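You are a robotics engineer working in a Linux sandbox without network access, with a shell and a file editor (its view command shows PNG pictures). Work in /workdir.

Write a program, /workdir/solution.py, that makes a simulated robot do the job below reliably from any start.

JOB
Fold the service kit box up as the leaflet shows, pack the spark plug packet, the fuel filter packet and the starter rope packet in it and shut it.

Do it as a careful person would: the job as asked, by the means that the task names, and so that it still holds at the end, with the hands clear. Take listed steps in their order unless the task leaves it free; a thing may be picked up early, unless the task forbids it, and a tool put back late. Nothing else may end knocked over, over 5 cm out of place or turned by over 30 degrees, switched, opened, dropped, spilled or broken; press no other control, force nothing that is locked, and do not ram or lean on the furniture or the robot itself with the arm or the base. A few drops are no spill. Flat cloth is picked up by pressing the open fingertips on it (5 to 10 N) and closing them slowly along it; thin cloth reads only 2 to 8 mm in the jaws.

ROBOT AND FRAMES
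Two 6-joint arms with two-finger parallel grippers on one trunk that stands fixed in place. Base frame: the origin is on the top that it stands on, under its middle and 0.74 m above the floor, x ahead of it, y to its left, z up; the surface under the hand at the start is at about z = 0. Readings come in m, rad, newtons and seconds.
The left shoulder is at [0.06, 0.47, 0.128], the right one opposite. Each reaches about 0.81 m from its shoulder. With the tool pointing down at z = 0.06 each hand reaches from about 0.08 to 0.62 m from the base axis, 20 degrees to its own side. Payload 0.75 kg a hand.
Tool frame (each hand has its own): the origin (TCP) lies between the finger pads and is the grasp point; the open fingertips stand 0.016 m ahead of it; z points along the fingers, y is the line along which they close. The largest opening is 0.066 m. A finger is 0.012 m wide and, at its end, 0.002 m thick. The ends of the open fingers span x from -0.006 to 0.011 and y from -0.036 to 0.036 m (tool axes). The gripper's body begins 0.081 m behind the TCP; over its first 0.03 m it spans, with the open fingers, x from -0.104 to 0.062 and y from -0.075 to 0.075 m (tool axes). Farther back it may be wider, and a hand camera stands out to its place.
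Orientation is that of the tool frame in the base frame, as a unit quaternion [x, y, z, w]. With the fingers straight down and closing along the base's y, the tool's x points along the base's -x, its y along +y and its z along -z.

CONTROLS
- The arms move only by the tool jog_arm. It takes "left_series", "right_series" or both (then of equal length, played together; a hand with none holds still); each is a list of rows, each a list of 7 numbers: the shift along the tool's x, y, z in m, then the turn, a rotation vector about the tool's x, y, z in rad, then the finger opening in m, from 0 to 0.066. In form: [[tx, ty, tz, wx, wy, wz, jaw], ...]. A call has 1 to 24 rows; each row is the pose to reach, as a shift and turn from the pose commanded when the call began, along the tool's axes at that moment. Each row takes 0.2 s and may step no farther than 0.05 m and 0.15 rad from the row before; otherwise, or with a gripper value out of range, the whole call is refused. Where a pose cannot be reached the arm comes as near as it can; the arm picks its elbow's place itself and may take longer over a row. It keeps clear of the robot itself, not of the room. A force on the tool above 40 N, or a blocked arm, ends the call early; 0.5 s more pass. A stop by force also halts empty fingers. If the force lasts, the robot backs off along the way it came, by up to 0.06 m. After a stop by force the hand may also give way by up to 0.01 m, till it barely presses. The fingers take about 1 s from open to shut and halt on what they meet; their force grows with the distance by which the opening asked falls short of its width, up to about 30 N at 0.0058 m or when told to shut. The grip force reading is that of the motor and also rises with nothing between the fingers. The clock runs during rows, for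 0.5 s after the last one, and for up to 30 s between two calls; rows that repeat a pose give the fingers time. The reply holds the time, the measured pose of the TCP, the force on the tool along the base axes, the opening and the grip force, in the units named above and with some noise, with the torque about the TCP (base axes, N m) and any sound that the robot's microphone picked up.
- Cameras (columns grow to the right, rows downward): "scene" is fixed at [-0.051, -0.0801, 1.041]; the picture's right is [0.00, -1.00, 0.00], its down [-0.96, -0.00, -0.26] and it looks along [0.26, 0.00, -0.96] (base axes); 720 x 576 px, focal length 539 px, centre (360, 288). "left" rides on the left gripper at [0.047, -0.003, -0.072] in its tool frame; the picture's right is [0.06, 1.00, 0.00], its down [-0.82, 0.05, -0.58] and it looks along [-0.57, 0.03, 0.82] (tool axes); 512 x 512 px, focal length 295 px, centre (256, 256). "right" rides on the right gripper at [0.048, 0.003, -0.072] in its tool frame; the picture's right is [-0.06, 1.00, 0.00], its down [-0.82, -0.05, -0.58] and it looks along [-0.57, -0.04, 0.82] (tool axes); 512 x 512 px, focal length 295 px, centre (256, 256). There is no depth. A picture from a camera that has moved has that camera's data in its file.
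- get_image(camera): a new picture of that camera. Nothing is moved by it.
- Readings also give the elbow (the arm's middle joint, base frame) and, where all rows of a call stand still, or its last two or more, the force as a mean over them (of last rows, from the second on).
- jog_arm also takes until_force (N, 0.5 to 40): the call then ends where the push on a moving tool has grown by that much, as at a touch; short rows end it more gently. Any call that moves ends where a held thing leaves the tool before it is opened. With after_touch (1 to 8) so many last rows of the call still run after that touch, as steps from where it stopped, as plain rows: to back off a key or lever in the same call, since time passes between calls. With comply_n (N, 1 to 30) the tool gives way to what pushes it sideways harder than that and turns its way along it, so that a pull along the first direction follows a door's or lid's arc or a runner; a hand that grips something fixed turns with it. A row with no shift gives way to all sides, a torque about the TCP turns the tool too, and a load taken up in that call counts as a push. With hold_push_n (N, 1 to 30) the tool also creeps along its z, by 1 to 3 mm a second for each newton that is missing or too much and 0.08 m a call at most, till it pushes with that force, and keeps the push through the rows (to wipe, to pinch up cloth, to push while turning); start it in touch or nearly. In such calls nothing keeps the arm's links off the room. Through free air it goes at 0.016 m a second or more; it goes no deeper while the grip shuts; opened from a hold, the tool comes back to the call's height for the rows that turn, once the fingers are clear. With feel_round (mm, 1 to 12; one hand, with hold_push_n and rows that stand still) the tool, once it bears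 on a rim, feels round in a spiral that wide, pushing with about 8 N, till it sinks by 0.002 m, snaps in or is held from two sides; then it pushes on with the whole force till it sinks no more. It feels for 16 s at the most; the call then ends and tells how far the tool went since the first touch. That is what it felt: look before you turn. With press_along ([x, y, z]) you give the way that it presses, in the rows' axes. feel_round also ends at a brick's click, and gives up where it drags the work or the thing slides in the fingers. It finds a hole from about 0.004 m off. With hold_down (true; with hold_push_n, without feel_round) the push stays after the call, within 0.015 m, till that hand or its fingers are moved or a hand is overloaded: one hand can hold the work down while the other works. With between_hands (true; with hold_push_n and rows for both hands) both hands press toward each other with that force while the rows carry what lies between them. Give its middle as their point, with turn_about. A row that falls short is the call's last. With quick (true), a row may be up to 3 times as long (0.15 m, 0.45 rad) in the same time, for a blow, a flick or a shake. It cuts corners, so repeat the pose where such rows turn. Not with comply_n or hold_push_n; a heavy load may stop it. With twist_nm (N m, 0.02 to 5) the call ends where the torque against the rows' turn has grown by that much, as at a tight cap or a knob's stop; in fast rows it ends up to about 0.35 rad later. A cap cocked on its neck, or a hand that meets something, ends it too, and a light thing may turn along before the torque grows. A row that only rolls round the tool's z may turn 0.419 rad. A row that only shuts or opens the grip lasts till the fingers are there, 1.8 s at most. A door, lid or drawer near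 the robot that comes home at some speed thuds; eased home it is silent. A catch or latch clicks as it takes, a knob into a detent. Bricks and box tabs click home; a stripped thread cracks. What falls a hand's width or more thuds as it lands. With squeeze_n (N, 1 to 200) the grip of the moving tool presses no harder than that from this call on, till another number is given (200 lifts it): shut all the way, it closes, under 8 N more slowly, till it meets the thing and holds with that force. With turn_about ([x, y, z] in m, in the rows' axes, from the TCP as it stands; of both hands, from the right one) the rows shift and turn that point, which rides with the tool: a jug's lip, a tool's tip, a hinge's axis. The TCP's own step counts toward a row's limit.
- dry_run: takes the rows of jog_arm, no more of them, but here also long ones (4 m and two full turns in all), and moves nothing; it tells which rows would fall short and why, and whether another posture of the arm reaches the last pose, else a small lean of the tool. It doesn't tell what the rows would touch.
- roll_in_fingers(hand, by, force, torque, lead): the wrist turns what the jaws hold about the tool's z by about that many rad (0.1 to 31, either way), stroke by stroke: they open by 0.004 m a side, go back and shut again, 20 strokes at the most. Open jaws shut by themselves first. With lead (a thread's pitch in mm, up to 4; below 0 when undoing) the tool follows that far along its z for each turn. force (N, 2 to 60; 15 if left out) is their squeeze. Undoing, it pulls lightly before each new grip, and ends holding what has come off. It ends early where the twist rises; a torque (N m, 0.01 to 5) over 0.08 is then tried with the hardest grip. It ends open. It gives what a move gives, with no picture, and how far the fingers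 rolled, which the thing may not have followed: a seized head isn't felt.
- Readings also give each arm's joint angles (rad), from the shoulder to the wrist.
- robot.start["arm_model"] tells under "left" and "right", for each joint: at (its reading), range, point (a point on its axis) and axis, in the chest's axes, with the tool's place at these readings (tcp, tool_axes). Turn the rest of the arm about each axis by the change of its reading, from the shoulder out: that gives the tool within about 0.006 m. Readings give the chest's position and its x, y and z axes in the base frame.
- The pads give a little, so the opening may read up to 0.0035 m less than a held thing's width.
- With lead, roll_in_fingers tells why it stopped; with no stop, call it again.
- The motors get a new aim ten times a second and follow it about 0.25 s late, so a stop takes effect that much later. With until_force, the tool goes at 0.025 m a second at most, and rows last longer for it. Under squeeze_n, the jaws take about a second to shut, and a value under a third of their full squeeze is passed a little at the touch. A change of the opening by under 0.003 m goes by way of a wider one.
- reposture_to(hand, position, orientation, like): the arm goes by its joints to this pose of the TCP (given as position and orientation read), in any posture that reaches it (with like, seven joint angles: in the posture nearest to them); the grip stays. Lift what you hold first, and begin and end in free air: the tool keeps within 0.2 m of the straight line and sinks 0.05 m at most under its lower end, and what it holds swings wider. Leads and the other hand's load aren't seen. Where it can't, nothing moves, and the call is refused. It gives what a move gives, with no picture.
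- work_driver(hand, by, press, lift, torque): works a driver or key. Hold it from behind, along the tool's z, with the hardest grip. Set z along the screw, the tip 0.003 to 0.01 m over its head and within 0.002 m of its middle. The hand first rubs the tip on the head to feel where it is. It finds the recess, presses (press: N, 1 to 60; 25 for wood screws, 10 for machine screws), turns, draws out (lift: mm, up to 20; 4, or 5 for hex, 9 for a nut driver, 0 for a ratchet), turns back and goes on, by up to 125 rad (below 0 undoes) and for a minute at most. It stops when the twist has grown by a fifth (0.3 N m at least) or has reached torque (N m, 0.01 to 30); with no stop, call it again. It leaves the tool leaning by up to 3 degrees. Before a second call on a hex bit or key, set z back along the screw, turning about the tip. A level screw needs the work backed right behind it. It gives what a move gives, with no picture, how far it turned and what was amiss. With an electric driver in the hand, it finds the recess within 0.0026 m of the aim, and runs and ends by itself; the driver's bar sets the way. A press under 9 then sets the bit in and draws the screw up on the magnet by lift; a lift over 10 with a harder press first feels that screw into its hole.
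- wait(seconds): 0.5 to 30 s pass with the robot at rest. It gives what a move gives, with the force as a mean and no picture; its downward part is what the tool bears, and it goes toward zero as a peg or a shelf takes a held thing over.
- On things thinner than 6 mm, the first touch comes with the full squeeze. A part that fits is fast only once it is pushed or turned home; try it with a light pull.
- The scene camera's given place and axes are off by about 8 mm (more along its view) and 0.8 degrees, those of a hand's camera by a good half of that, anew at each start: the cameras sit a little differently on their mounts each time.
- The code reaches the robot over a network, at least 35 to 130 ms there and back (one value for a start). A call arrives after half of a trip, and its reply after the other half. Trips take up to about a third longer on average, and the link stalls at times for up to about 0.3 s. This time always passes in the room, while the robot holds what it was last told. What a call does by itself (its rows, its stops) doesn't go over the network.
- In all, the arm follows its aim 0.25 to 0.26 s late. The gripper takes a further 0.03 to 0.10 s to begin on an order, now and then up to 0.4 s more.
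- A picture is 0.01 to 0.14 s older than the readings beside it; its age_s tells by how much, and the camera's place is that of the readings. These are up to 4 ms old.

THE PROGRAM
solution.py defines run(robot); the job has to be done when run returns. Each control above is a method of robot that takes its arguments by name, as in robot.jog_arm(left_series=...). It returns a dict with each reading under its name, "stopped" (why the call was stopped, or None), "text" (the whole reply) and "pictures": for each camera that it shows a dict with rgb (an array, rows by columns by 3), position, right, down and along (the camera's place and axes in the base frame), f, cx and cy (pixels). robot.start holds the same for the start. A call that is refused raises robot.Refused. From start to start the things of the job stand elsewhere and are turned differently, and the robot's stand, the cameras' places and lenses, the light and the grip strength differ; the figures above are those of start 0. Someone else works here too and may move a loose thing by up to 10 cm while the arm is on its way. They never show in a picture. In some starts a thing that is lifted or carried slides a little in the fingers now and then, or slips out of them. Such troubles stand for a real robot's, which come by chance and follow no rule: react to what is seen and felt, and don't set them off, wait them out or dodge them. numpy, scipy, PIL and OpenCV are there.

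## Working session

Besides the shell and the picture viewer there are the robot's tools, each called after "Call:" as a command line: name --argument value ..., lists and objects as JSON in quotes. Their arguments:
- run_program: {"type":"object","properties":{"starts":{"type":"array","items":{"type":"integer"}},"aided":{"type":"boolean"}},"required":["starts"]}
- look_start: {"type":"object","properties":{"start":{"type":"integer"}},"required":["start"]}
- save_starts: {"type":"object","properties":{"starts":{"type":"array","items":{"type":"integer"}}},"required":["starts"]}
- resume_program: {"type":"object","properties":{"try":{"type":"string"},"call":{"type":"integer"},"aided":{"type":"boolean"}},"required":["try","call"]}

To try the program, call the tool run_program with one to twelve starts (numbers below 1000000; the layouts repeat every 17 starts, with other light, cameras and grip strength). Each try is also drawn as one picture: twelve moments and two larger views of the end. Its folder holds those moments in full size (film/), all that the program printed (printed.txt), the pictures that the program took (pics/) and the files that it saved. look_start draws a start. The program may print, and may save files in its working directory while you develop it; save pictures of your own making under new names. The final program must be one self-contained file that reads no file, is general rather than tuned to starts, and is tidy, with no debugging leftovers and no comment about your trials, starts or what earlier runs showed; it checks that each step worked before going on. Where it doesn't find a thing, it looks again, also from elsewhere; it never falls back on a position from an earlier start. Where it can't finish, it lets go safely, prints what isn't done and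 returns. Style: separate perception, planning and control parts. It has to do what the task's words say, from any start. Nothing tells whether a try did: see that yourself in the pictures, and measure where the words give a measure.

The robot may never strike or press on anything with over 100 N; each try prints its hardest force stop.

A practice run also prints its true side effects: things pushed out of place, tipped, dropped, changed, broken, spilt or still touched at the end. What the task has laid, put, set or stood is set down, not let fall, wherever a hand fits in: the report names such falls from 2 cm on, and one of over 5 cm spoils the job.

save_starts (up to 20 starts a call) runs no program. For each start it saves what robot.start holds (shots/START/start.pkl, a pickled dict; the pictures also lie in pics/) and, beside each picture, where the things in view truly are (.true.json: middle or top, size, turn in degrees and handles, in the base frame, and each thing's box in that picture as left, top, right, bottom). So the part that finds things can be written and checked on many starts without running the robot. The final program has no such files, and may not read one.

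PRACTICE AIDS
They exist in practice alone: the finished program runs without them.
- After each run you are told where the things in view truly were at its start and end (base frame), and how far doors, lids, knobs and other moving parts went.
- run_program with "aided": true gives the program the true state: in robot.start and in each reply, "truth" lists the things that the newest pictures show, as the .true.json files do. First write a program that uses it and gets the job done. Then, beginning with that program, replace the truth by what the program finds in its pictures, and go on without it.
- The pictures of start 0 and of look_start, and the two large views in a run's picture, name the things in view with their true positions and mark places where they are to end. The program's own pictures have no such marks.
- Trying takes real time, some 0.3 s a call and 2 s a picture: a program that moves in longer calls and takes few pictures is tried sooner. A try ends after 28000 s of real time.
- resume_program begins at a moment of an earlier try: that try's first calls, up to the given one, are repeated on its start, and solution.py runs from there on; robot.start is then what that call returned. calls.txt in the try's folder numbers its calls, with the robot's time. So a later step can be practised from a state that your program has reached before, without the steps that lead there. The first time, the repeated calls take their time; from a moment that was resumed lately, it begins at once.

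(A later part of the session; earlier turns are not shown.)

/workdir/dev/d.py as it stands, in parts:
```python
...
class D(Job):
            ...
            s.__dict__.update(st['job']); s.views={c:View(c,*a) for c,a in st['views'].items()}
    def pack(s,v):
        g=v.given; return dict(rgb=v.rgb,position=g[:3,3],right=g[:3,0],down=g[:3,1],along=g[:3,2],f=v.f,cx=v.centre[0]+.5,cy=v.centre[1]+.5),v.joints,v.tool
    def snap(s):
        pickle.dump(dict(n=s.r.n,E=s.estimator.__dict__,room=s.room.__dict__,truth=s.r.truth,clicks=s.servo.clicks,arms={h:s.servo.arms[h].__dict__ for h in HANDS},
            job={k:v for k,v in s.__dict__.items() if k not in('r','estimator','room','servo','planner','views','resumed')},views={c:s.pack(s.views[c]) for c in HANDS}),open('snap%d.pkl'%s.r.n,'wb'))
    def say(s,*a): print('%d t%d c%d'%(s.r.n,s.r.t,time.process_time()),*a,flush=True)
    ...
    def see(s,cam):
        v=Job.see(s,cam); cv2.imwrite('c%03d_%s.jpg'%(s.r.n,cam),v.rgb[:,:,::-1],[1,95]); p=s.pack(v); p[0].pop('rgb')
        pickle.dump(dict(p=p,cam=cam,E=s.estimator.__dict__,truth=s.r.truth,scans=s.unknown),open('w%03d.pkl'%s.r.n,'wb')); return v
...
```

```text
truly, at the end (base frame, m): service kit box middle [0.205, 0.094, 0.002], turned -122.0 degrees; spark plug packet middle [0.43, 0.436, 0.01], turned 180.0 degrees; service kit box inside top [0.206, 0.093, 0.003], turned -122.0 degrees; fuel filter packet middle [0.337, 0.529, 0.01], turned 180.0 degrees; starter rope packet middle [0.339, 0.438, 0.009], turned -151.0 degrees; service kit box lid flap middle [0.371, -0.01, 0.11], turned to 49.2 degrees (shut 90.0, open 0.0); service kit box left lid wing middle [0.372, 0.097, 0.075], turned to 91.1 degrees (shut 90.0, open 0.0); service kit box lid middle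 [0.33, 0.016, 0.06], turned to 0.7 degrees (shut 90.0, open 0.0); service kit box right lid wing middle [0.274, -0.058, 0.075], turned to 89.7 degrees (shut 90.0, open 0.0); service kit box left back ear middle [0.292, 0.123, 0.025], turned to 89.6 degrees (shut 90.0, open 0.0); service kit box back wall middle [0.274, 0.051, 0.015], turned to 33.7 degrees (shut 90.0, open 0.0); service kit box right back ear middle [0.217, 0.004, 0.025], turned to 89.4 degrees (shut 90.0, open 0.0); service kit box left side middle [0.257, 0.176, 0.025], turned to 89.5 degrees (shut 90.0, open 0.0); service kit box wall top middle [0.155, 0.126, 0.048], turned to 93.0 degrees (shut 90.0, open 0.0); service kit box right side middle [0.154, 0.013, 0.025], turned to 90.1 degrees (shut 90.0, open 0.0); service kit box inner wall middle [0.159, 0.124, 0.025], turned to 86.1 degrees (shut 90.0, open 0.0)
truly, parts that move: service kit box left front ear turns from 90 (shut) to 0 (open) degrees: -0 at the start, -73.1 to 159.6 on the way, 89.6 at the end; service kit box left side turns from 90 (shut) to 0 (open) degrees: 0 at the start, 0 to 160.2 on the way, 89.5 at the end; service kit box inner wall turns from 90 (shut) to 0 (open) degrees: -0 at the start, -0.1 to 110.3 on the way, 86.1 at the end; service kit box wall top turns from 90 (shut) to 0 (open) degrees: -0 at the start, -0 to 97.3 on the way, 93 at the end; service kit box front wall turns from 90 (shut) to 0 (open) degrees: -0 at the start, -0.1 to 90.7 on the way, 89.4 at the end; service kit box right front ear turns from 90 (shut) to 0 (open) degrees: -0 at the start, -69.8 to 160.5 on the way, 89.6 at the end; service kit box left back ear turns from 90 (shut) to 0 (open) degrees: 0 at the start, -73 to 161 on the way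, 89.6 at the end; service kit box back wall turns from 90 (shut) to 0 (open) degrees: -0 at the start, -2.5 to 83.7 on the way, 33.7 at the end

start 30: the program ran to its end; ended at 57 s after 33 calls; force stops 0; side effects: none; picture: runs/090_start30/film.png
truly, at the start (base frame, m): service kit box middle [0.22, -0.274, 0.002], turned -177.0 degrees; spark plug packet middle [0.389, -0.121, 0.01], turned -19.0 degrees; service kit box inside top [0.22, -0.276, 0.003], turned -177.0 degrees; fuel filter packet middle [0.002, -0.114, 0.01], turned -22.0 degrees; starter rope packet middle [0.63, -0.016, 0.009], turned 2.0 degrees; box leaflet middle [0.505, -0.476, 0.133], turned -78.0 degrees; service kit box left lid wing middle [0.339, -0.436, 0.002], turned to 0.0 degrees (shut 90.0, open 0.0); service kit box left back ear middle [0.344, -0.352, 0.002], turned to 0.0 degrees (shut 90.0, open 0.0); service kit box lid middle [0.229, -0.439, 0.002], turned to -0.0 degrees (shut 90.0, open 0.0); service kit box lid flap middle [0.234, -0.515, 0.002], turned to 0.0 degrees (shut 90.0, open 0.0); service kit box back wall middle [0.225, -0.36, 0.002], turned to -0.0 degrees (shut 90.0, open 0.0); service kit box left side middle [0.34, -0.268, 0.002], turned to 0.0 degrees (shut 90.0, open 0.0); yellow spray tip middle [0.22, 0.28, 0.008], turned -95.0 degrees; service kit box left front ear middle [0.335, -0.18, 0.002], turned to -0.0 degrees (shut 90.0, open 0.0); service kit box right back ear middle [0.105, -0.366, 0.002], turned to 0.0 degrees (shut 90.0, open 0.0); service kit box front wall middle [0.215, -0.189, 0.002], turned to -0.0 degrees (shut 90.0, open 0.0)
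truly, at the end (base frame, m): service kit box middle [0.22, -0.274, 0.002], turned -177.0 degrees; spark plug packet middle [0.389, -0.121, 0.01], turned -19.0 degrees; service kit box inside top [0.22, -0.276, 0.003], turned -177.0 degrees; fuel filter packet middle [0.002, -0.114, 0.01], turned -22.0 degrees; starter rope packet middle [0.63, -0.016, 0.009], turned 2.0 degrees; service kit box lid middle [0.229, -0.439, 0.002], turned to -0.0 degrees (shut 90.0, open 0.0); service kit box lid flap middle [0.234, -0.515, 0.002], turned to 0.0 degrees (shut 90.0, open 0.0); service kit box left lid wing middle [0.339, -0.436, 0.002], turned to 0.0 degrees (shut 90.0, open 0.0); service kit box back wall middle [0.225, -0.36, 0.002], turned to -0.0 degrees (shut 90.0, open 0.0); service kit box left back ear middle [0.344, -0.352, 0.002], turned to 0.0 degrees (shut 90.0, open 0.0); service kit box right back ear middle [0.105, -0.366, 0.002], turned to 0.0 degrees (shut 90.0, open 0.0); box leaflet middle [0.505, -0.476, 0.133], turned -78.0 degrees; yellow spray tip middle [0.22, 0.28, 0.008], turned -95.0 degrees; service kit box left side middle [0.34, -0.268, 0.002], turned to 0.0 degrees (shut 90.0, open 0.0); service kit box right side middle [0.1, -0.281, 0.002], turned to 0.0 degrees (shut 90.0, open 0.0); red spray tip middle [0.18, 0.2, 0.008], turned -83.0 degrees
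truly, parts that move: service kit box left lid wing turns from 90 (shut) to 0 (open) degrees: 0 at the start, 0 to 0 on the way, 0 at the end; service kit box left back ear turns from 90 (shut) to 0 (open) degrees: 0 at the start, 0 to 0 on the way, 0 at the end; service kit box lid turns from 90 (shut) to 0 (open) degrees: -0 at the start, -0 to -0 on the way, -0 at the end; service kit box lid flap turns from 90 (shut) to 0 (open) degrees: 0 at the start, 0 to 0 on the way, 0 at the end; service kit box back wall turns from 90 (shut) to 0 (open) degrees: -0 at the start, -0 to -0 on the way, -0 at the end; service kit box left side turns from 90 (shut) to 0 (open) degrees: 0 at the start, 0 to 0 on the way, 0 at the end; service kit box left front ear turns from 90 (shut) to 0 (open) degrees: -0 at the start, -0 to -0 on the way, -0 at the end; service kit box right back ear turns from 90 (shut) to 0 (open) degrees: 0 at the start, 0 to 0 on the way, 0 at the end
/workdir/dev/core.py:488: RuntimeWarning: overflow encountered in cast
  return np.array([cv2.distanceTransform(np.uint8(~(edges & (np.cos(doubled - 2 * np.pi * k / self.DIRECTIONS) > 0.72))), cv2.DIST_L2, 3)
Not done: folding the box up, packing the starter rope packet, packing the fuel filter packet, packi

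start 18: the program ran to its end; ended at 1391 s after 618 calls; force stops 3, the hardest at 40 N; side effects: none; picture: runs/090_start18/film.png
truly, at the start (base frame, m): service kit box middle [0.155, -0.15, 0.002], turned 98.0 degrees; spark plug packet middle [0.206, 0.146, 0.01], turned 4.0 degrees; service kit box inside top [0.154, -0.15, 0.003], turned 98.0 degrees; fuel filter packet middle [0.074, 0.08, 0.01], turned -90.0 degrees; starter rope packet middle [0.497, 0.193, 0.009], turned 32.0 degrees; service kit box inner wall middle [0.292, -0.13, 0.002], turned to -0.0 degrees (shut 90.0, open 0.0); service kit box wall top middle [0.266, -0.134, 0.002], turned to -0.0 degrees (shut 90.0, open 0.0); service kit box front wall middle [0.24, -0.138, 0.002], turned to -0.0 degrees (shut 90.0, open 0.0); service kit box left front ear middle [0.259, -0.256, 0.002], turned to -0.0 degrees (shut 90.0, open 0.0); service kit box right front ear middle [0.225, -0.018, 0.002], turned to -0.0 degrees (shut 90.0, open 0.0); box leaflet middle [0.499, -0.295, 0.133], turned -104.0 degrees; service kit box left side middle [0.172, -0.269, 0.002], turned to 0.0 degrees (shut 90.0, open 0.0); service kit box right side middle [0.138, -0.031, 0.002], turned to 0.0 degrees (shut 90.0, open 0.0); red spray tip middle [0.18, 0.35, 0.008], turned -83.0 degrees; service kit box back wall middle [0.071, -0.162, 0.002], turned to -0.0 degrees (shut 90.0, open 0.0); service kit box left back ear middle [0.088, -0.28, 0.002], turned to 0.0 degrees (shut 90.0, open 0.0)
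truly, at the end (base frame, m): service kit box middle [0.344, -0.006, 0.002], turned 90.0 degrees; service kit box inside top [0.342, -0.006, 0.003], turned 90.0 degrees; fuel filter packet middle [0.424, 0.435, 0.01], turned -120.0 degrees; starter rope packet middle [0.331, 0.437, 0.009], turned 30.0 degrees; service kit box lid flap middle [0.148, -0.005, 0.111], turned to 48.9 degrees (shut 90.0, open 0.0); service kit box right lid wing middle [0.204, 0.087, 0.075], turned to 90.2 degrees (shut 90.0, open 0.0); service kit box lid middle [0.196, -0.005, 0.06], turned to 0.6 degrees (shut 90.0, open 0.0); service kit box left lid wing middle [0.204, -0.097, 0.075], turned to 90.6 degrees (shut 90.0, open 0.0); service kit box right back ear middle [0.285, 0.065, 0.025], turned to 88.6 degrees (shut 90.0, open 0.0); service kit box back wall middle [0.263, -0.005, 0.015], turned to 33.8 degrees (shut 90.0, open 0.0); service kit box left back ear middle [0.285, -0.076, 0.025], turned to 89.1 degrees (shut 90.0, open 0.0); service kit box right side middle [0.344, 0.091, 0.025], turned to 88.9 degrees (shut 90.0, open 0.0); service kit box wall top middle [0.402, -0.006, 0.049], turned to 84.7 degrees (shut 90.0, open 0.0); service kit box left side middle [0.344, -0.103, 0.025], turned to 89.1 degrees (shut 90.0, open 0.0); service kit box inner wall middle [0.399, -0.006, 0.026], turned to 94.4 degrees (shut 90.0, open 0.0); service kit box right front ear middle [0.402, 0.062, 0.026], turned to 89.6 degrees (shut 90.0, open 0.0)
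truly, parts that move: service kit box inner wall turns from 90 (shut) to 0 (open) degrees: -0 at the start, -0.5 to 109.7 on the way, 94.4 at the end; service kit box wall top turns from 90 (shut) to 0 (open) degrees: -0 at the start, -0.5 to 97.4 on the way, 84.7 at the end; service kit box front wall turns from 90 (shut) to 0 (open) degrees: -0 at the start, -0.2 to 90.4 on the way, 89.4 at the end; service kit box left front ear turns from 90 (shut) to 0 (open) degrees: -0 at the start, -73 to 160.9 on the way, 89.6 at the end; service kit box right front ear turns from 90 (shut) to 0 (open) degrees: -0 at the start, -71.7 to 163.3 on the way, 89.6 at the end; service kit box left side turns from 90 (shut) to 0 (open) degrees: 0 at the start, 0 to 160.2 on the way, 89.1 at the end; service kit box right side turns from 90 (shut) to 0 (open) degrees: 0 at the start, 0 to 159.8 on the way, 88.9 at the end; service kit box back wall turns from 90 (shut) to 0 (open) degrees: -0 at the start, -3.1 to 85.9 on the way, 33.8 at the end

start 20: the program ran to its end; ended at 1108 s after 466 calls; force stops 2, the hardest at 40 N; side effects: none; picture: runs/090_start20/film.png
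truly, at the start (base frame, m): service kit box middle [0.193, -0.192, 0.002], turned -150.0 degrees; spark plug packet middle [0.338, 0.189, 0.01], turned 170.0 degrees; service kit box inside top [0.193, -0.194, 0.003], turned -150.0 degrees; fuel filter packet middle [0.252, 0.074, 0.01], turned 20.0 degrees; starter rope packet middle [0.367, 0.106, 0.009], turned -86.0 degrees; box leaflet middle [0.523, -0.197, 0.133], turned -82.0 degrees; service kit box left back ear middle [0.339, -0.205, 0.002], turned to 0.0 degrees (shut 90.0, open 0.0); service kit box left lid wing middle [0.371, -0.283, 0.002], turned to 0.0 degrees (shut 90.0, open 0.0); service kit box left side middle [0.297, -0.132, 0.002], turned to 0.0 degrees (shut 90.0, open 0.0); service kit box back wall middle [0.235, -0.266, 0.002], turned to -0.0 degrees (shut 90.0, open 0.0); service kit box lid middle [0.276, -0.335, 0.002], turned to -0.0 degrees (shut 90.0, open 0.0); service kit box left front ear middle [0.252, -0.056, 0.002], turned to -0.0 degrees (shut 90.0, open 0.0); service kit box lid flap middle [0.314, -0.4, 0.002], turned to 0.0 degrees (shut 90.0, open 0.0); service kit box front wall middle [0.15, -0.118, 0.002], turned to -0.0 degrees (shut 90.0, open 0.0); service kit box wall top middle [0.136, -0.095, 0.002], turned to -0.0 degrees (shut 90.0, open 0.0); service kit box right back ear middle [0.131, -0.326, 0.002], turned to 0.0 degrees (shut 90.0, open 0.0)
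truly, at the end (base frame, m): service kit box middle [0.175, -0.094, 0.002], turned -149.0 degrees; spark plug packet middle [0.314, 0.533, 0.01], turned -180.0 degrees; service kit box inside top [0.175, -0.096, 0.003], turned -149.0 degrees; starter rope packet middle [0.312, 0.444, 0.009], turned -180.0 degrees; service kit box lid flap middle [0.274, -0.262, 0.112], turned to 49.1 degrees (shut 90.0, open 0.0); service kit box lid middle [0.249, -0.221, 0.06], turned to 0.7 degrees (shut 90.0, open 0.0); service kit box right lid wing middle [0.166, -0.261, 0.076], turned to 91.4 degrees (shut 90.0, open 0.0); service kit box left lid wing middle [0.324, -0.167, 0.076], turned to 90.2 degrees (shut 90.0, open 0.0); service kit box back wall middle [0.216, -0.164, 0.015], turned to 34.3 degrees (shut 90.0, open 0.0); yellow spray tip middle [0.22, 0.43, 0.008], turned -95.0 degrees; service kit box right back ear middle [0.145, -0.182, 0.025], turned to 84.5 degrees (shut 90.0, open 0.0); service kit box left back ear middle [0.265, -0.108, 0.025], turned to 90.3 degrees (shut 90.0, open 0.0); red spray tip middle [0.18, 0.35, 0.008], turned -83.0 degrees; service kit box right side middle [0.091, -0.143, 0.025], turned to 89.4 degrees (shut 90.0, open 0.0); service kit box left side middle [0.258, -0.045, 0.025], turned to 89.2 degrees (shut 90.0, open 0.0); service kit box wall top middle [0.145, -0.044, 0.049], turned to 89.7 degrees (shut 90.0, open 0.0)
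truly, parts that move: service kit box left back ear turns from 90 (shut) to 0 (open) degrees: 0 at the start, -41.2 to 162.4 on the way, 90.3 at the end; service kit box left lid wing turns from 90 (shut) to 0 (open) degrees: 0 at the start, 0 to 172 on the way, 90.2 at the end; service kit box left side turns from 90 (shut) to 0 (open) degrees: 0 at the start, 0 to 151.3 on the way, 89.2 at the end; service kit box back wall turns from 90 (shut) to 0 (open) degrees: -0 at the start, -3.5 to 84 on the way, 34.3 at the end; service kit box lid turns from 90 (shut) to 0 (open) degrees: -0 at the start, -0.1 to 3.6 on the way, 0.7 at the end; service kit box left front ear turns from 90 (shut) to 0 (open) degrees: -0 at the start, -41.3 to 159.6 on the way, 89.6 at the end; service kit box lid flap turns from 90 (shut) to 0 (open) degrees: 0 at the start, 0 to 99.2 on the way, 49.1 at the end; service kit box front wall turns from 90 (shut) to 0 (open) degrees: -0 at the start, -1.9 to 90.8 on the way, 89.4 at the end

start 24: the program ran to its end; ended at 1265 s after 546 calls; force stops 2, the hardest at 48 N; side effects: none; picture: runs/090_start24/film.png
truly, at the start (base frame, m): service kit box middle [0.177, -0.262, 0.002], turned 119.0 degrees; spark plug packet middle [0.287, 0.094, 0.01], turned -1.0 degrees; service kit box inside top [0.176, -0.263, 0.003], turned 119.0 degrees; fuel filter packet middle [0.123, -0.02, 0.01], turned 100.0 degrees; starter rope packet middle [0.474, 0.135, 0.009], turned 76.0 degrees; service kit box right front ear middle [0.195, -0.114, 0.002], turned to -0.0 degrees (shut 90.0, open 0.0); box leaflet middle [0.46, -0.183, 0.133], turned -86.0 degrees; service kit box inner wall middle [0.298, -0.194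, 0.002], turned to -0.0 degrees (shut 90.0, open 0.0); service kit box wall top middle [0.275, -0.207, 0.002], turned to -0.0 degrees (shut 90.0, open 0.0); service kit box left front ear middle [0.312, -0.324, 0.002], turned to -0.0 degrees (shut 90.0, open 0.0); service kit box front wall middle [0.251, -0.22, 0.002], turned to -0.0 degrees (shut 90.0, open 0.0); service kit box right side middle [0.118, -0.157, 0.002], turned to 0.0 degrees (shut 90.0, open 0.0); service kit box left side middle [0.236, -0.367, 0.002], turned to 0.0 degrees (shut 90.0, open 0.0); service kit box left back ear middle [0.162, -0.408, 0.002], turned to 0.0 degrees (shut 90.0, open 0.0); service kit box back wall middle [0.103, -0.303, 0.002], turned to -0.0 degrees (shut 90.0, open 0.0); service kit box right back ear middle [0.045, -0.199, 0.002], turned to 0.0 degrees (shut 90.0, open 0.0)
truly, at the end (base frame, m): service kit box middle [0.18, 0.053, 0.002], turned -40.0 degrees; spark plug packet middle [0.422, 0.434, 0.01], turned 0.0 degrees; service kit box inside top [0.181, 0.054, 0.003], turned -40.0 degrees; starter rope packet middle [0.333, 0.435, 0.009], turned 0.0 degrees; service kit box lid flap middle [0.305, 0.203, 0.111], turned to 49.7 degrees (shut 90.0, open 0.0); service kit box lid middle [0.274, 0.166, 0.06], turned to 0.6 degrees (shut 90.0, open 0.0); service kit box right lid wing middle [0.34, 0.102, 0.076], turned to 90.5 degrees (shut 90.0, open 0.0); service kit box left lid wing middle [0.198, 0.219, 0.076], turned to 88.9 degrees (shut 90.0, open 0.0); service kit box back wall middle [0.232, 0.115, 0.015], turned to 33.9 degrees (shut 90.0, open 0.0); service kit box right back ear middle [0.272, 0.053, 0.025], turned to 88.3 degrees (shut 90.0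, open 0.0); service kit box left back ear middle [0.165, 0.143, 0.025], turned to 86.3 degrees (shut 90.0, open 0.0); service kit box left side middle [0.106, 0.114, 0.025], turned to 90.7 degrees (shut 90.0, open 0.0); service kit box right side middle [0.255, -0.009, 0.025], turned to 89.2 degrees (shut 90.0, open 0.0); service kit box wall top middle [0.143, 0.007, 0.049], turned to 89.1 degrees (shut 90.0, open 0.0); service kit box inner wall middle [0.145, 0.01, 0.026], turned to 90.1 degrees (shut 90.0, open 0.0); service kit box front wall middle [0.141, 0.005, 0.025], turned to 89.4 degrees (shut 90.0, open 0.0)
truly, parts that move: service kit box right front ear turns from 90 (shut) to 0 (open) degrees: -0 at the start, -54.3 to 156.8 on the way, 89.6 at the end; service kit box inner wall turns from 90 (shut) to 0 (open) degrees: -0 at the start, -0.3 to 110.2 on the way, 90.1 at the end; service kit box wall top turns from 90 (shut) to 0 (open) degrees: -0 at the start, -0.5 to 98.4 on the way, 89.1 at the end; service kit box left front ear turns from 90 (shut) to 0 (open) degrees: -0 at the start, -74.7 to 160.4 on the way, 89.6 at the end; service kit box front wall turns from 90 (shut) to 0 (open) degrees: -0 at the start, -2.6 to 90.8 on the way, 89.4 at the end; service kit box right side turns from 90 (shut) to 0 (open) degrees: 0 at the start, 0 to 155 on the way, 89.2 at the end; service kit box left side turns from 90 (shut) to 0 (open) degrees: 0 at the start, 0 to 160.5 on the way, 90.7 at the end; service kit box left back ear turns from 90 (shut) to 0 (open) degrees: 0 at the start, -74.7 to 159.4 on the way, 86.3 at the end

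start 31: the program ran to its end; ended at 1073 s after 464 calls; force stops 2, the hardest at 40 N; side effects: none; picture: runs/090_start31/film.png
truly, at the start (base frame, m): service kit box middle [0.084, -0.243, 0.002], turned -57.0 degrees; spark plug packet middle [0.174, 0.054, 0.01], turned 119.0 degrees; service kit box inside top [0.086, -0.243, 0.003], turned -57.0 degrees; fuel filter packet middle [0.343, 0.024, 0.01], turned 58.0 degrees; starter rope packet middle [0.405, 0.127, 0.009], turned 74.0 degrees; service kit box lid flap middle [0.286, -0.111, 0.002], turned to 0.0 degrees (shut 90.0, open 0.0); service kit box left lid wing middle [0.165, -0.06, 0.002], turned to 0.0 degrees (shut 90.0, open 0.0); service kit box right lid wing middle [0.285, -0.242, 0.002], turned to 0.0 degrees (shut 90.0, open 0.0); service kit box right back ear middle [0.221, -0.297, 0.002], turned to 0.0 degrees (shut 90.0, open 0.0); service kit box lid middle [0.222, -0.153, 0.002], turned to -0.0 degrees (shut 90.0, open 0.0); box leaflet middle [0.555, -0.257, 0.133], turned -88.0 degrees; service kit box right side middle [0.15, -0.344, 0.002], turned to 0.0 degrees (shut 90.0, open 0.0); service kit box left back ear middle [0.089, -0.097, 0.002], turned to 0.0 degrees (shut 90.0, open 0.0); service kit box back wall middle [0.156, -0.197, 0.002], turned to -0.0 degrees (shut 90.0, open 0.0); service kit box right front ear middle [0.077, -0.392, 0.002], turned to -0.0 degrees (shut 90.0, open 0.0); service kit box left side middle [0.018, -0.143, 0.002], turned to 0.0 degrees (shut 90.0, open 0.0)
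truly, at the end (base frame, m): service kit box middle [0.279, 0.051, 0.002], turned -40.0 degrees; spark plug packet middle [0.423, 0.437, 0.01], turned 30.0 degrees; service kit box inside top [0.28, 0.052, 0.003], turned -40.0 degrees; starter rope packet middle [0.334, 0.437, 0.009], turned -1.0 degrees; service kit box lid flap middle [0.404, 0.199, 0.113], turned to 49.1 degrees (shut 90.0, open 0.0); service kit box left lid wing middle [0.298, 0.216, 0.077], turned to 90.3 degrees (shut 90.0, open 0.0); service kit box lid middle [0.374, 0.163, 0.061], turned to 0.6 degrees (shut 90.0, open 0.0); service kit box right lid wing middle [0.439, 0.098, 0.077], turned to 90.4 degrees (shut 90.0, open 0.0); service kit box back wall middle [0.332, 0.113, 0.015], turned to 34.8 degrees (shut 90.0, open 0.0); service kit box left back ear middle [0.263, 0.141, 0.025], turned to 90.0 degrees (shut 90.0, open 0.0); service kit box right back ear middle [0.372, 0.052, 0.025], turned to 84.4 degrees (shut 90.0, open 0.0); service kit box left side middle [0.205, 0.113, 0.025], turned to 89.3 degrees (shut 90.0, open 0.0); red spray tip middle [0.18, 0.3, 0.008], turned -83.0 degrees; yellow spray tip middle [0.22, 0.38, 0.008], turned -95.0 degrees; service kit box right side middle [0.353, -0.012, 0.025], turned to 89.3 degrees (shut 90.0, open 0.0); service kit box wall top middle [0.242, 0.006, 0.049], turned to 91.1 degrees (shut 90.0, open 0.0)
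truly, parts that move: service kit box lid flap turns from 90 (shut) to 0 (open) degrees: 0 at the start, 0 to 99.1 on the way, 49.1 at the end; service kit box left lid wing turns from 90 (shut) to 0 (open) degrees: 0 at the start, 0 to 172 on the way, 90.3 at the end; service kit box right lid wing turns from 90 (shut) to 0 (open) degrees: 0 at the start, 0 to 172 on the way, 90.4 at the end; service kit box right back ear turns from 90 (shut) to 0 (open) degrees: 0 at the start, -44.2 to 159.5 on the way, 84.4 at the end; service kit box lid turns from 90 (shut) to 0 (open) degrees: -0 at the start, -0.2 to 4.5 on the way, 0.6 at the end; service kit box right side turns from 90 (shut) to 0 (open) degrees: 0 at the start, 0 to 151.8 on the way, 89.3 at the end; service kit box left back ear turns from 90 (shut) to 0 (open) degrees: 0 at the start, -39.3 to 162.5 on the way, 90 at the end; service kit box back wall turns from 90 (shut) to 0 (open) degrees: -0 at the start, -3.5 to 86.3 on the way, 34.8 at the end

start 32: the program ran to its end; ended at 1148 s after 499 calls; force stops 2, the hardest at 40 N; side effects: none; picture: runs/090_start32/film.png
truly, at the start (base frame, m): service kit box middle [0.11, -0.27, 0.002], turned -146.0 degrees; spark plug packet middle [0.03, 0.151, 0.01], turned 41.0 degrees; service kit box inside top [0.111, -0.271, 0.003], turned -146.0 degrees; fuel filter packet middle [0.29, 0.065, 0.01], turned 151.0 degrees; starter rope packet middle [0.602, 0.148, 0.009], turned 170.0 degrees; box leaflet middle [0.543, -0.232, 0.133], turned -75.0 degrees; service kit box left lid wing middle [0.294, -0.349, 0.002], turned to 0.0 degrees (shut 90.0, open 0.0); service kit box left back ear middle [0.257, -0.274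, 0.002], turned to 0.0 degrees (shut 90.0, open 0.0); service kit box left front ear middle [0.161, -0.131, 0.002], turned to -0.0 degrees (shut 90.0, open 0.0); service kit box left side middle [0.21, -0.203, 0.002], turned to 0.0 degrees (shut 90.0, open 0.0); service kit box lid middle [0.202, -0.407, 0.002], turned to -0.0 degrees (shut 90.0, open 0.0); service kit box back wall middle [0.157, -0.341, 0.002], turned to -0.0 degrees (shut 90.0, open 0.0); service kit box lid flap middle [0.244, -0.47, 0.002], turned to 0.0 degrees (shut 90.0, open 0.0); service kit box inner wall middle [0.033, -0.155, 0.002], turned to -0.0 degrees (shut 90.0, open 0.0); service kit box wall top middle [0.048, -0.177, 0.002], turned to -0.0 degrees (shut 90.0, open 0.0); service kit box front wall middle [0.063, -0.199, 0.002], turned to -0.0 degrees (shut 90.0, open 0.0)
truly, at the end (base frame, m): service kit box middle [0.137, 0.038, 0.002], turned -61.0 degrees; service kit box inside top [0.138, 0.039, 0.003], turned -61.0 degrees; starter rope packet middle [0.333, 0.438, 0.009], turned -90.0 degrees; service kit box lid flap middle [0.306, 0.133, 0.112], turned to 49.6 degrees (shut 90.0, open 0.0); service kit box lid middle [0.265, 0.11, 0.061], turned to 0.6 degrees (shut 90.0, open 0.0); service kit box left lid wing middle [0.213, 0.186, 0.076], turned to 90.2 degrees (shut 90.0, open 0.0); service kit box right lid wing middle [0.303, 0.026, 0.076], turned to 90.8 degrees (shut 90.0, open 0.0); service kit box back wall middle [0.207, 0.077, 0.015], turned to 34.5 degrees (shut 90.0, open 0.0); service kit box left back ear middle [0.155, 0.129, 0.025], turned to 85.5 degrees (shut 90.0, open 0.0); service kit box right back ear middle [0.224, 0.006, 0.025], turned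 to 84.6 degrees (shut 90.0, open 0.0); service kit box left side middle [0.089, 0.122, 0.025], turned to 89.1 degrees (shut 90.0, open 0.0); service kit box right side middle [0.184, -0.047, 0.025], turned to 89.1 degrees (shut 90.0, open 0.0); service kit box wall top middle [0.086, 0.009, 0.049], turned to 88.4 degrees (shut 90.0, open 0.0); service kit box inner wall middle [0.089, 0.011, 0.026], turned to 90.7 degrees (shut 90.0, open 0.0); service kit box front wall middle [0.083, 0.008, 0.025], turned to 89.4 degrees (shut 90.0, open 0.0); service kit box left front ear middle [0.053, 0.068, 0.026], turned to 89.6 degrees (shut 90.0, open 0.0)
truly, parts that move: service kit box left lid wing turns from 90 (shut) to 0 (open) degrees: 0 at the start, 0 to 172 on the way, 90.2 at the end; service kit box left back ear turns from 90 (shut) to 0 (open) degrees: 0 at the start, -76.8 to 162.1 on the way, 85.5 at the end; service kit box left front ear turns from 90 (shut) to 0 (open) degrees: -0 at the start, -76.9 to 158.9 on the way, 89.6 at the end; service kit box left side turns from 90 (shut) to 0 (open) degrees: 0 at the start, 0 to 160.9 on the way, 89.1 at the end; service kit box lid turns from 90 (shut) to 0 (open) degrees: -0 at the start, -0.9 to 3.1 on the way, 0.6 at the end; service kit box back wall turns from 90 (shut) to 0 (open) degrees: -0 at the start, -1 to 84.9 on the way, 34.5 at the end; service kit box lid flap turns from 90 (shut) to 0 (open) degrees: 0 at the start, 0 to 97.8 on the way, 49.6 at the end; service kit box inner wall turns from 90 (shut) to 0 (open) degrees: -0 at the start, -0.2 to 107.3 on the way, 90.7 at the end
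```

```bash
cd /workdir; for s in 19 25 28 30; do echo "== $s"; tail -12 runs/090_start$s/say.txt | cut -c1-220; done; cat dev/sm.py
```

```text
== 19
    ~~~~~~~~~~~~~~^^
  File "/workdir/dev/d.py", line 69, in next_step
    Job.next_step(s)
    ~~~~~~~~~~~~~^^^
  File "/workdir/dev/core.py", line 2672, in next_step
    self.pack(unpacked[0])
    ~~~~~~~~~^^^^^^^^^^^^^
  File "/workdir/dev/d.py", line 37, in pack
    g=v.given; return dict(rgb=v.rgb,position=g[:3,3],right=g[:3,0],down=g[:3,1],along=g[:3,2],f=v.f,cx=v.centre[0]+.5,cy=v.centre[1]+.5),v.joints,v.tool
      ^^^^^^^
AttributeError: 'str' object has no attribute 'given'

== 25
254 t593 c181 SLIDE [ 139. -153.  119.] -> [320. -60.  10.]
Trying again, as the left hand has no free way.
254 t593 c187 SLIDE [ 139. -153.  119.] -> [ 300.   80. -180.]
Trying again, as the left hand has no free way.
254 t593 c193 SLIDE [ 139. -153.  119.] -> [320. 100. 170.]
Trying again, as the left hand has no free way.
254 t593 c199 SLIDE [ 139. -153.  119.] -> [300. 120. 150.]
Trying again, as the left hand has no free way.
254 t593 c205 SLIDE [ 139. -153.  119.] -> [340.  60. 170.]
Trying again, as the left hand has no free way.
Giving up, as the left hand has no free way.
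Not done: folding the box up, packing the starter rope packet, packing the fuel filter packet, packing the spark plug packet, shutting the box.
== 28
249 t584 c161 SLIDE [ 140. -136.  118.] -> [200. -20. 150.]
Trying again, as the left hand has no free way.
249 t584 c168 SLIDE [ 140. -136.  118.] -> [220. -40. 160.]
Trying again, as the left hand has no free way.
249 t584 c174 SLIDE [ 140. -136.  118.] -> [260.   0. 160.]
Trying again, as the left hand has no free way.
249 t584 c180 SLIDE [ 140. -136.  118.] -> [ 200.   60. -180.]
Trying again, as the left hand has no free way.
249 t584 c185 SLIDE [ 140. -136.  118.] -> [180. -40. 160.]
Trying again, as the left hand has no free way.
Giving up, as sliding the carton has been tried too often.
Not done: folding the box up, packing the starter rope packet, packing the fuel filter packet, packing the spark plug packet, shutting the box.
== 30
Giving up, as the left camera does not show the carton.
Not done: folding the box up, packing the starter rope packet, packing the fuel filter packet, packing the spark plug packet, shutting the box.
# sm.py run_prefix [all]: condensed logs
import sys,glob,re
for d in sorted(glob.glob('/workdir/runs/%s*'%sys.argv[1])):
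    try: L=open(d+'/say.txt').read().splitlines()
    except OSError: continue
    out=[]
    for l in L:
        m=re.match(r'(\d+) t(\d+) c(\d+) (.*)',l)
        if not m:
            l=l.strip().replace('Trying again, as ','!').replace('the force on the tool passed its limit at ','').replace('the arm stopped in ','')
            if 'left the t' not in l and 'held th' not in l: out.append('{%s}'%l[:110]); 
            continue
        n,t,c,l=m.groups(); w=l.split()
        if w[0]=='BEARINGS' or w[0] in('drag','sight'): out.append({'B':'','d':'d','s':'s'}[w[0][0]]); continue
        if w[0]=='SLIDE': out.append('SLIDE@%s'%n); continue
        if w[0]=='CARRY': out.append('C%s%s'%(w[1][:2],'in'*(' in ' in l))); continue
        k=re.match(r'(\w+) (\w+) @(\d+) (\w) ([\d.]+)/[\d.]+ \((\d+)\) -> (.*?) ?e\[',l)
        if k:
            kind,p,a,h,sc,v,f=k.groups()
            keep=[x for x in f.split() if re.match(r'[A-Za-z]+',x).group()==p or p in('IW','lid') and re.match('FW|WT|BW|flap',x) or '(' in x and '~' not in x and not re.match('[LR]FE',x)]
            out.append('%s@%s%s%s:%s'%(kind.lower()[:4],a,h,'/%s'%v*(int(v)>3),','.join(keep) or p+'0'))
        else: out.append('<%s %s>'%(n,l.strip()[:40]))
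    o=[];cnt={}
    for x in out:
        key=re.sub(r'[\d.]+','',x)
        if x.startswith('{'):
            cnt[key]=cnt.get(key,0)+1
            if cnt[key]>3: x='{.}'
        if o and o[-1]==x and x in('{.}','d','s'): continue
        o.append(x)
    txt=re.sub(' +',' ',' '.join(o)); cap=int(sys.argv[2]) if len(sys.argv)>2 else 1800
    print(d[14:],'t%s c%s:'%(t,c),txt if len(txt)<cap else txt[:cap-200]+' ...... '+txt[-200:])
```

```bash
cd /workdir; sed -i 's/def pack(s,v):/def packv(s,v):/; s/s\.pack(s\.views/s.packv(s.views/; s/p=s\.pack(v)/p=s.packv(v)/' dev/d.py; grep -n "pack(" dev/*.py | head; python dev/sm.py 090 1500
```

```text
dev/core.py:2672:            self.pack(unpacked[0])
dev/core.py:2676:    def pack(self, name):
090_start18 t1391 c105:  Cst Cfu Csp lift@76r:LS16 {!row 9 (right hand): 40 N.} fold@87r:LS83 fold@110r:LS88 <122 look failed right> {!row 3 (left hand): 40 N.} lift@129l:RS0 SLIDE@141 d <178 look failed right> lift@185l:RS13 {!row 10 (left hand): 40 N.} fold@195l:RS83 <211 look failed right> fold@218l:RS88 pinc@237l:RBE83 pinc@249l:RFE84 pinc@264l:LFE83 pinc@284r:LBE81 lift@304l:FW0 lift@315l:FW0 lift@326l:FW0 lift@337l:FW0 lift@348l:FW0 SLIDE@358 d lift@375l:FW10,WT-0(7),IW8(-0) fold@393l:FW43,WT2(9),IW7(1) pinc@405l:FW42,WT44(47),IW5(2) <419 look failed right> roll@426l:FW90,WT87(78),IW94(101) <444 look failed right> {[453] heard click, click} latc@451l:FW89,WT86,IW93 pinc@469l:LBE90 pinc@488l:RBE89 lift@509r:LW30 fold@526r:LW89 SLIDE@534 d lift@565l:RW33 fold@575l:RW89 pinc@592r:BW35 pinc@608r:BW37(34),lid-4(1),flap52(49) {Traceback (most recent call last):} {File "/workdir/dev/d.py", line 95, in go} {try: core.run(robot)} {~~~~~~~~^^^^^^^} {File "/workdir/dev/core.py", line 2747, in run} {job.work()} {~~~~~~~~^^} {File "/workdir/dev/core.py",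 line 2643, in work} {self.next_step()} {~~~~~~~~~~~~~~^^} {File "/workdir/dev/d.py", line 69, in next_step} {Job.next_step(s)} {~~~~~~~~~~~~~^^^} {File "/workdir/dev/core.py", line 2672, in next_step} {self.pack(unpacked[0])} {~~~~~~~~~^^^^^^^^^^^^^} {File "/w ......  line 37, in pack} {g=v.given; return dict(rgb=v.rgb,position=g[:3,3],right=g[:3,0],down=g[:3,1],along=g[:3,2],f=v.f,cx=v.centre[0} {^^^^^^^} {AttributeError: 'str' object has no attribute 'given'} {}
090_start19 t1086 c85:  Cst Cfu Csp SLIDE@66 d lift@111l:LS18 {!row 9 (left hand): 40 N.} fold@121l:LS83 lift@143r:RS15 fold@161r:RS84 pinc@181l:LBE83 pinc@201l:LFE85 pinc@220r:RFE82 pinc@240l:RBE82 lift@259r:FW8,WT0(10),IW9(-0) fold@277r:FW41,WT-1(12),IW16(1) pinc@290l:FW35,WT46(50),IW15(9) roll@308r:FW90,WT86(80),IW93(99) {[333] heard click, click} {!row 8 (right hand): 40 N.} latc@331r:FW89,WT86,IW93 pinc@353l:RBE88 lift@373l:LW27 fold@383l:LW90 lift@400l:RW22 SLIDE@409 d fold@426r:RW90 pinc@444l:BW34 pinc@461l:flap50 {Traceback (most recent call last):} {File "/workdir/dev/d.py", line 95, in go} {try: core.run(robot)} {~~~~~~~~^^^^^^^} {File "/workdir/dev/core.py", line 2747, in run} {job.work()} {~~~~~~~~^^} {File "/workdir/dev/core.py", line 2643, in work} {self.next_step()} {~~~~~~~~~~~~~~^^} {File "/workdir/dev/d.py", line 69, in next_step} {Job.next_step(s)} {~~~~~~~~~~~~~^^^} {File "/workdir/dev/core.py", line 2672, in next_step} {self.pack(unpacked[0])} {~~~~~~~~~^^^^^^^^^^^^^} {File "/workdir/dev/d.py", line 37, in pack} {g=v.given; return dict(rgb=v.rgb,position=g[:3,3],right=g[:3,0],down=g[:3,1],along=g[:3,2],f=v.f,cx=v.centre[0} {^^^^^^^} {AttributeError: 'str' object has no attribute 'given'} {}
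090_start20 t1107 c79:  Cst Cfu Csp lift@75r:LS18 fold@85r:LS84 lift@105r:RS7 {!row 9 (right hand): 40 N.} fold@115r:RS83 fold@137r:RS88 pinc@157r:LBE84 pinc@178r:RFE84 {[197] left hand out of reach, approached as far as the arm can row 3 (row 3: the arm would meet the robot's bo} {!an arm could not follow its path.} <203 look failed left> {!the carton has moved.} SLIDE@204 d pinc@227l:LFE84 pinc@246l:RBE85 lift@266l:FW11,WT1(8),IW4(0) fold@277l:FW44,WT1(10),IW6(1) pinc@289l:FW42,WT14(51),IW44(2) roll@308l:FW89,WT87(78),IW93(101) {[333] heard click, click} {!row 8 (left hand): 40 N.} latc@331l/4:FW89,WT86(90),IW93(89) lift@352r:LW31 fold@362r:LW90 pinc@379l:LBE91 lift@398r:RW14 fold@408r:RW92 SLIDE@416 d pinc@442r:BW35 pinc@457r:flap50 {Traceback (most recent call last):} {File "/workdir/dev/d.py", line 95, in go} {try: core.run(robot)} {~~~~~~~~^^^^^^^} {File "/workdir/dev/core.py", line 2747, in run} {job.work()} {~~~~~~~~^^} {File "/workdir/dev/core.py", line 2643, in work} {self.next_step()} {~~~~~~~~~~~~~~^^} {File "/workdir/dev/d.py", line 69, in next_step} {Job.next_step(s)} {~~~~~~~~~~~~~^^^} {File "/workdir/dev/core.py", line 2672, in next_step} {self.pack(unpacked[0])} {~~~~~~~~~^^^^^^^^^^^^^} {File "/workdir/dev/d.py", line 37, in pack} {g=v.given; return dict(rgb=v.rgb,position=g[:3,3],right=g[:3,0],down=g[:3,1],along=g[:3,2],f=v.f,cx=v.centre[0} {^^^^^^^} {AttributeError: 'str' object has no attribute 'given'} {}
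090_start22 t1432 c112: {[23] right hand out of reach, approached as far as the arm can row 2 (row 2: the arm would meet the robot's bo} {[25] right hand out of reach, approached as far as the arm can row 1 (row 1: the arm would meet the robot's bo} s Cst Cfu Csp SLIDE@78 d lift@178l:LS15 {!row 9 (left hand): 40 N.} fold@188l:LS81 {!row 3 (left hand): 40 N.} fold@210l/4:LS88 {!row 3 (left hand): 40 N.} lift@235l/5:RS0 lift@261l:RS7 fold@280r:RS85 pinc@299l:RBE82 pinc@318l:LFE88(85) pinc@331l:LBE83 pinc@354l:RFE83 lift@375r:FW9(6),WT-0(11),IW7(-0) fold@393r:FW42,WT-1(13),IW16(1) pinc@406l:FW37,WT35(58),IW30(1) SLIDE@415 d <424 look failed left> roll@431r:FW59(52),WT65(58),IW19(37) <456 look failed left> <463 look failed right> {[470] heard click, click} roll@465r:FW89,WT86(82),IW93(97) latc@477r:FW89,WT86(94),IW93(86) pinc@494l:WT87(94),IW93(86),LBE87 pinc@513l:WT86(94),IW92(86),RBE86 lift@532l:WT87(94),IW92(86),LW7 fold@542l:LW92 lift@559l:IW89(86),RW28 fold@577l:RW93 SLIDE@585 d pinc@603l:BW34 pinc@620l:flap49 {Traceback (most recent call last):} {File "/workdir/dev/d.py", line 95, in go} {try: core.run(robot)} {~~~~~~~~^^^^^^^} {File "/workdir/dev/core.py", line 2747, in run} {job.work()} {~~~~~~~~^^} {File "/workdir/dev/core.py", line 2643, in work} {self.next_step()} {~~~~~~~~~~~~~~^^} {File "/workd ......  line 37, in pack} {g=v.given; return dict(rgb=v.rgb,position=g[:3,3],right=g[:3,0],down=g[:3,1],along=g[:3,2],f=v.f,cx=v.centre[0} {^^^^^^^} {AttributeError: 'str' object has no attribute 'given'} {}
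090_start24 t1264 c100:  Cst Cfu Csp lift@76r:LS13 fold@86r/5:LS89 SLIDE@102 d lift@128r:LBE-49(-37),RS14 fold@139r/4:LBE-49(-37),RS86 pinc@162r:LBE82 pinc@174r:RBE81 SLIDE@185 d pinc@209r:LFE86 <223 look failed right> pinc@230l:RFE82 <251 look failed right> lift@253r/5:FW4,IW-3(-0) fold@279l:FW43 pinc@294r/4:FW40,WT-24(49),IW82(2) roll@316l:FW89,WT86(77),IW93(102) {[341] heard click, click} {!row 8 (left hand): 40 N.} latc@339l/4:FW90,WT86(92),IW93(87) pinc@360r:LBE87 {[379] right hand out of reach, approached as far as the arm can row 11 (row 11: the arm would meet the robot's} {!an arm could not follow its path.} SLIDE@380 d <414 look failed right> lift@416r:LW15 fold@426r:LW90 pinc@444r:RBE88 lift@464r:RW34 fold@481r:RW92 SLIDE@489 d pinc@520l:BW34 pinc@537l:flap50 {Traceback (most recent call last):} {File "/workdir/dev/d.py", line 95, in go} {try: core.run(robot)} {~~~~~~~~^^^^^^^} {File "/workdir/dev/core.py", line 2747, in run} {job.work()} {~~~~~~~~^^} {File "/workdir/dev/core.py", line 2643, in work} {self.next_step()} {~~~~~~~~~~~~~~^^} {File "/workdir/dev/d.py", line 69, in next_step} {Job.next_step(s)} {~~~~~~~~~~~~~^^^} {File "/workdir/dev/core.py", line 2672, in next_step} {self.pack(unpacked[0])} {~~~~~~~~~^^^^^^^^^^^^^} {File "/workdir/dev/d.py", line 37, in pack} {g=v.given; return dict(rgb=v.rgb,position=g[:3,3],right=g[:3,0],down=g[:3,1],along=g[:3,2],f=v.f,cx=v.centre[0} {^^^^^^^} {AttributeError: 'str' object has no attribute 'given'} {}
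090_start25 t593 c205:  Cst s Cfu Csp lift@79r:LS16 fold@90r:LS85 lift@108r:RS15 fold@119r:RS86 pinc@137r:LBE81 pinc@150r:RBE81 SLIDE@161 d pinc@185r:LFE87 pinc@204l:RFE84 lift@226r:FW11,IW-3(0) {!the left hand has no free way.} {!the left hand has no free way.} {!the left hand has no free way.} fold@245r:FW45,IW4(1) {.} SLIDE@254 {.} SLIDE@254 {.} SLIDE@254 {.} SLIDE@254 {.} SLIDE@254 {.} SLIDE@254 {.} SLIDE@254 {.} SLIDE@254 {.} SLIDE@254 {.} SLIDE@254 {.} SLIDE@254 {.} SLIDE@254 {.} SLIDE@254 {.} SLIDE@254 {.} SLIDE@254 {.} SLIDE@254 {.} SLIDE@254 {.} SLIDE@254 {.} SLIDE@254 {.} SLIDE@254 {.} SLIDE@254 {.} SLIDE@254 {.} SLIDE@254 {.} {Giving up, as the left hand has no free way.} {Not done: folding the box up, packing the starter rope packet, packing the fuel filter packet, packing the spa}
090_start27 t1317 c100:  Cst s Cfu Csp SLIDE@69 d lift@95r:RS7 fold@105r:RS85 {!row 4 (right hand): 40 N.} lift@123r:LS0 {!row 3 (right hand): 40 N.} lift@145r:LS0 lift@167r:LS16 fold@187l/7:LS85 pinc@218r:LBE82 <233 look failed left> pinc@240r:LFE83 pinc@259r:RFE84 SLIDE@270 d <292 look failed left> pinc@294l:RBE84 lift@313l:FW12,WT-1(3),IW3(0) fold@326l:FW45,WT0(4),IW4(1) pinc@338l:FW45,WT16(47),IW38(2) {[362] heard click, click} roll@356l:FW89,WT86(80),IW93(99) latc@376l:FW90,WT87(91),IW94(88) lift@393r:LW17 fold@404r:LW91 s Cfu pinc@442l:RBE89 pinc@461r:LBE87 lift@482r:RW12 fold@496r:RW92 SLIDE@504 d pinc@537l:BW33 pinc@552l:flap47(50) {Traceback (most recent call last):} {File "/workdir/dev/d.py", line 95, in go} {try: core.run(robot)} {~~~~~~~~^^^^^^^} {File "/workdir/dev/core.py", line 2747, in run} {job.work()} {~~~~~~~~^^} {File "/workdir/dev/core.py", line 2643, in work} {self.next_step()} {~~~~~~~~~~~~~~^^} {File "/workdir/dev/d.py", line 69, in next_step} {Job.next_step(s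)} {~~~~~~~~~~~~~^^^} {File "/workdir/dev/core.py", line 2672, in next_step} {self.pack(unpacked[0])} {~~~~~~~~~^^^^^^^^^^^^^} {File "/workdir/dev/d.py", line 37, in pack} {g=v.given; return dict(rgb=v.rgb,position=g[:3,3],right=g[:3,0],down=g[:3,1],along=g[:3,2],f=v.f,cx=v.centre[0} {^^^^^^^} {AttributeError: 'str' object has no attribute 'given'} {}
090_start28 t584 c185: {[29] right hand out of reach, approached as far as the arm can row 1 (row 1: the arm would meet the robot's bo} Cst Cfu Csp lift@83r:LS16 fold@94r:LS85 lift@115r:RS14 {!row 10 (right hand): 40 N.} fold@128r:RS85 pinc@151r:LBE82 pinc@164r:RBE82 SLIDE@175 d pinc@199r:LFE84 pinc@218l:RFE84 lift@239r:FW6,WT0(11),IW10(-0) {!the left hand has no free way.} {!the left hand has no free way.} {!the left hand has no free way.} {.} SLIDE@249 {.} SLIDE@249 {.} SLIDE@249 {.} SLIDE@249 {.} SLIDE@249 {.} SLIDE@249 {.} SLIDE@249 {.} SLIDE@249 {.} SLIDE@249 {.} SLIDE@249 {.} SLIDE@249 {.} SLIDE@249 {.} SLIDE@249 {.} SLIDE@249 {.} SLIDE@249 {.} SLIDE@249 {.} SLIDE@249 {.} SLIDE@249 {.} SLIDE@249 {.} SLIDE@249 {.} SLIDE@249 {.} SLIDE@249 {.} SLIDE@249 {.} {Giving up, as sliding the carton has been tried too often.} {Not done: folding the box up, packing the starter rope packet, packing the fuel filter packet, packing the spa}
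090_start29 t1140 c85:  Cst s Cfu Csp lift@78r:LS15 {!row 9 (right hand): 40 N.} fold@89r/5:LS82 fold@114r:LS89 SLIDE@123 d lift@156l:RS16 fold@166l:RS86 pinc@184l:RFE83 pinc@203r:LBE82 pinc@222l:RBE84 pinc@235l:LFE84 lift@254l:FW9,WT0(8),IW4(-0) fold@265l:FW43,WT-0(10),IW11(1) pinc@277l:FW42,WT48 roll@296l:FW89,WT86(78),IW93(101) {[321] heard click, click} latc@319l:FW89,WT86(95),IW93(84) lift@336r:LW14 fold@346r:IW91(84),LW91 pinc@365l:RBE90 pinc@384r:WT90(93),LBE90 SLIDE@395 d lift@425r:RW8 fold@435r:RW90 pinc@456r:BW35 pinc@471r:flap50 {Traceback (most recent call last):} {File "/workdir/dev/d.py", line 95, in go} {try: core.run(robot)} {~~~~~~~~^^^^^^^} {File "/workdir/dev/core.py", line 2747, in run} {job.work()} {~~~~~~~~^^} {File "/workdir/dev/core.py", line 2643, in work} {self.next_step()} {~~~~~~~~~~~~~~^^} {File "/workdir/dev/d.py", line 69, in next_step} {Job.next_step(s)} {~~~~~~~~~~~~~^^^} {File "/workdir/dev/core.py", line 2672, in next_step} {self.pack(unpacked[0])} {~~~~~~~~~^^^^^^^^^^^^^} {File "/workdir/dev/d.py", line 37, in pack} {g=v.given; return dict(rgb=v.rgb,position=g[:3,3],right=g[:3,0],down=g[:3,1],along=g[:3,2],f=v.f,cx=v.centre[0} {^^^^^^^} {AttributeError: 'str' object has no attribute 'given'} {}
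090_start30 t1140 c85: {Giving up, as the left camera does not show the carton.} {Not done: folding the box up, packing the starter rope packet, packing the fuel filter packet, packing the spa}
090_start31 t1073 c90:  Cst Cfu Csp SLIDE@64 d lift@95l:LS7 {!row 9 (left hand): 40 N.} fold@105l/4:LS83 lift@128r:RS8 fold@138r:RS83 pinc@157l:LBE84 pinc@177r:LFE84 pinc@189r:RFE82 SLIDE@200 d pinc@222l:RBE84 lift@242r:FW0 lift@255r:FW11,WT1(9),IW4(0) fold@266r:FW42 pinc@281r:FW39,WT44,IW8(2) {[305] heard click, click} roll@299r:FW90,WT86(81),IW93(98) {!row 8 (right hand): 40 N.} latc@322r:FW90,WT86(91),IW93(88) lift@343l:RW8 fold@354l:RW96(90) pinc@370r:LBE91 <384 look failed right> lift@392l:LW28 fold@404l:LW91 SLIDE@412 d pinc@438l:BW36 pinc@455l:flap48 {Traceback (most recent call last):} {File "/workdir/dev/d.py", line 95, in go} {try: core.run(robot)} {~~~~~~~~^^^^^^^} {File "/workdir/dev/core.py", line 2747, in run} {job.work()} {~~~~~~~~^^} {File "/workdir/dev/core.py", line 2643, in work} {self.next_step()} {~~~~~~~~~~~~~~^^} {File "/workdir/dev/d.py", line 69, in next_step} {Job.next_step(s)} {~~~~~~~~~~~~~^^^} {File "/workdir/dev/core.py", line 2672, in next_step} {self.pack(unpacked[0])} {~~~~~~~~~^^^^^^^^^^^^^} {File "/workdir/dev/d.py", line 37, in pack} {g=v.given; return dict(rgb=v.rgb,position=g[:3,3],right=g[:3,0],down=g[:3,1],along=g[:3,2],f=v.f,cx=v.centre[0} {^^^^^^^} {AttributeError: 'str' object has no attribute 'given'} {}
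090_start32 t1148 c85:  Cst Cfu Csp SLIDE@69 d lift@130l:LS15 {!row 9 (left hand): 40 N.} fold@140l:LS83 fold@163l:LS89 lift@181r:RS14 fold@191r:RS83 pinc@209l:LBE85 pinc@223l:RBE81 pinc@245l:LFE85 pinc@267l:RFE81 lift@287r:FW8(5),WT1(12),IW5(-0) fold@305r:FW29(40),WT-14(14),IW55(1) pinc@321l:FW31,WT48(54),IW7(1) {[347] heard click, click} roll@340r:FW90,WT87(80),IW94(99) {!row 8 (right hand): 40 N.} latc@363r/4:FW89,WT86,IW93(91) pinc@386l:RBE85 lift@404l:LW17 fold@414l:LW90 lift@430l:RW27 SLIDE@439 d fold@456r:RW89 pinc@474l:BW35 pinc@490l:flap50 {Traceback (most recent call last):} {File "/workdir/dev/d.py", line 95, in go} {try: core.run(robot)} {~~~~~~~~^^^^^^^} {File "/workdir/dev/core.py", line 2747, in run} {job.work()} {~~~~~~~~^^} {File "/workdir/dev/core.py", line 2643, in work} {self.next_step()} {~~~~~~~~~~~~~~^^} {File "/workdir/dev/d.py", line 69, in next_step} {Job.next_step(s)} {~~~~~~~~~~~~~^^^} {File "/workdir/dev/core.py", line 2672, in next_step} {self.pack(unpacked[0])} {~~~~~~~~~^^^^^^^^^^^^^} {File "/workdir/dev/d.py", line 37, in pack} {g=v.given; return dict(rgb=v.rgb,position=g[:3,3],right=g[:3,0],down=g[:3,1],along=g[:3,2],f=v.f,cx=v.centre[0} {^^^^^^^} {AttributeError: 'str' object has no attribute 'given'} {}
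```

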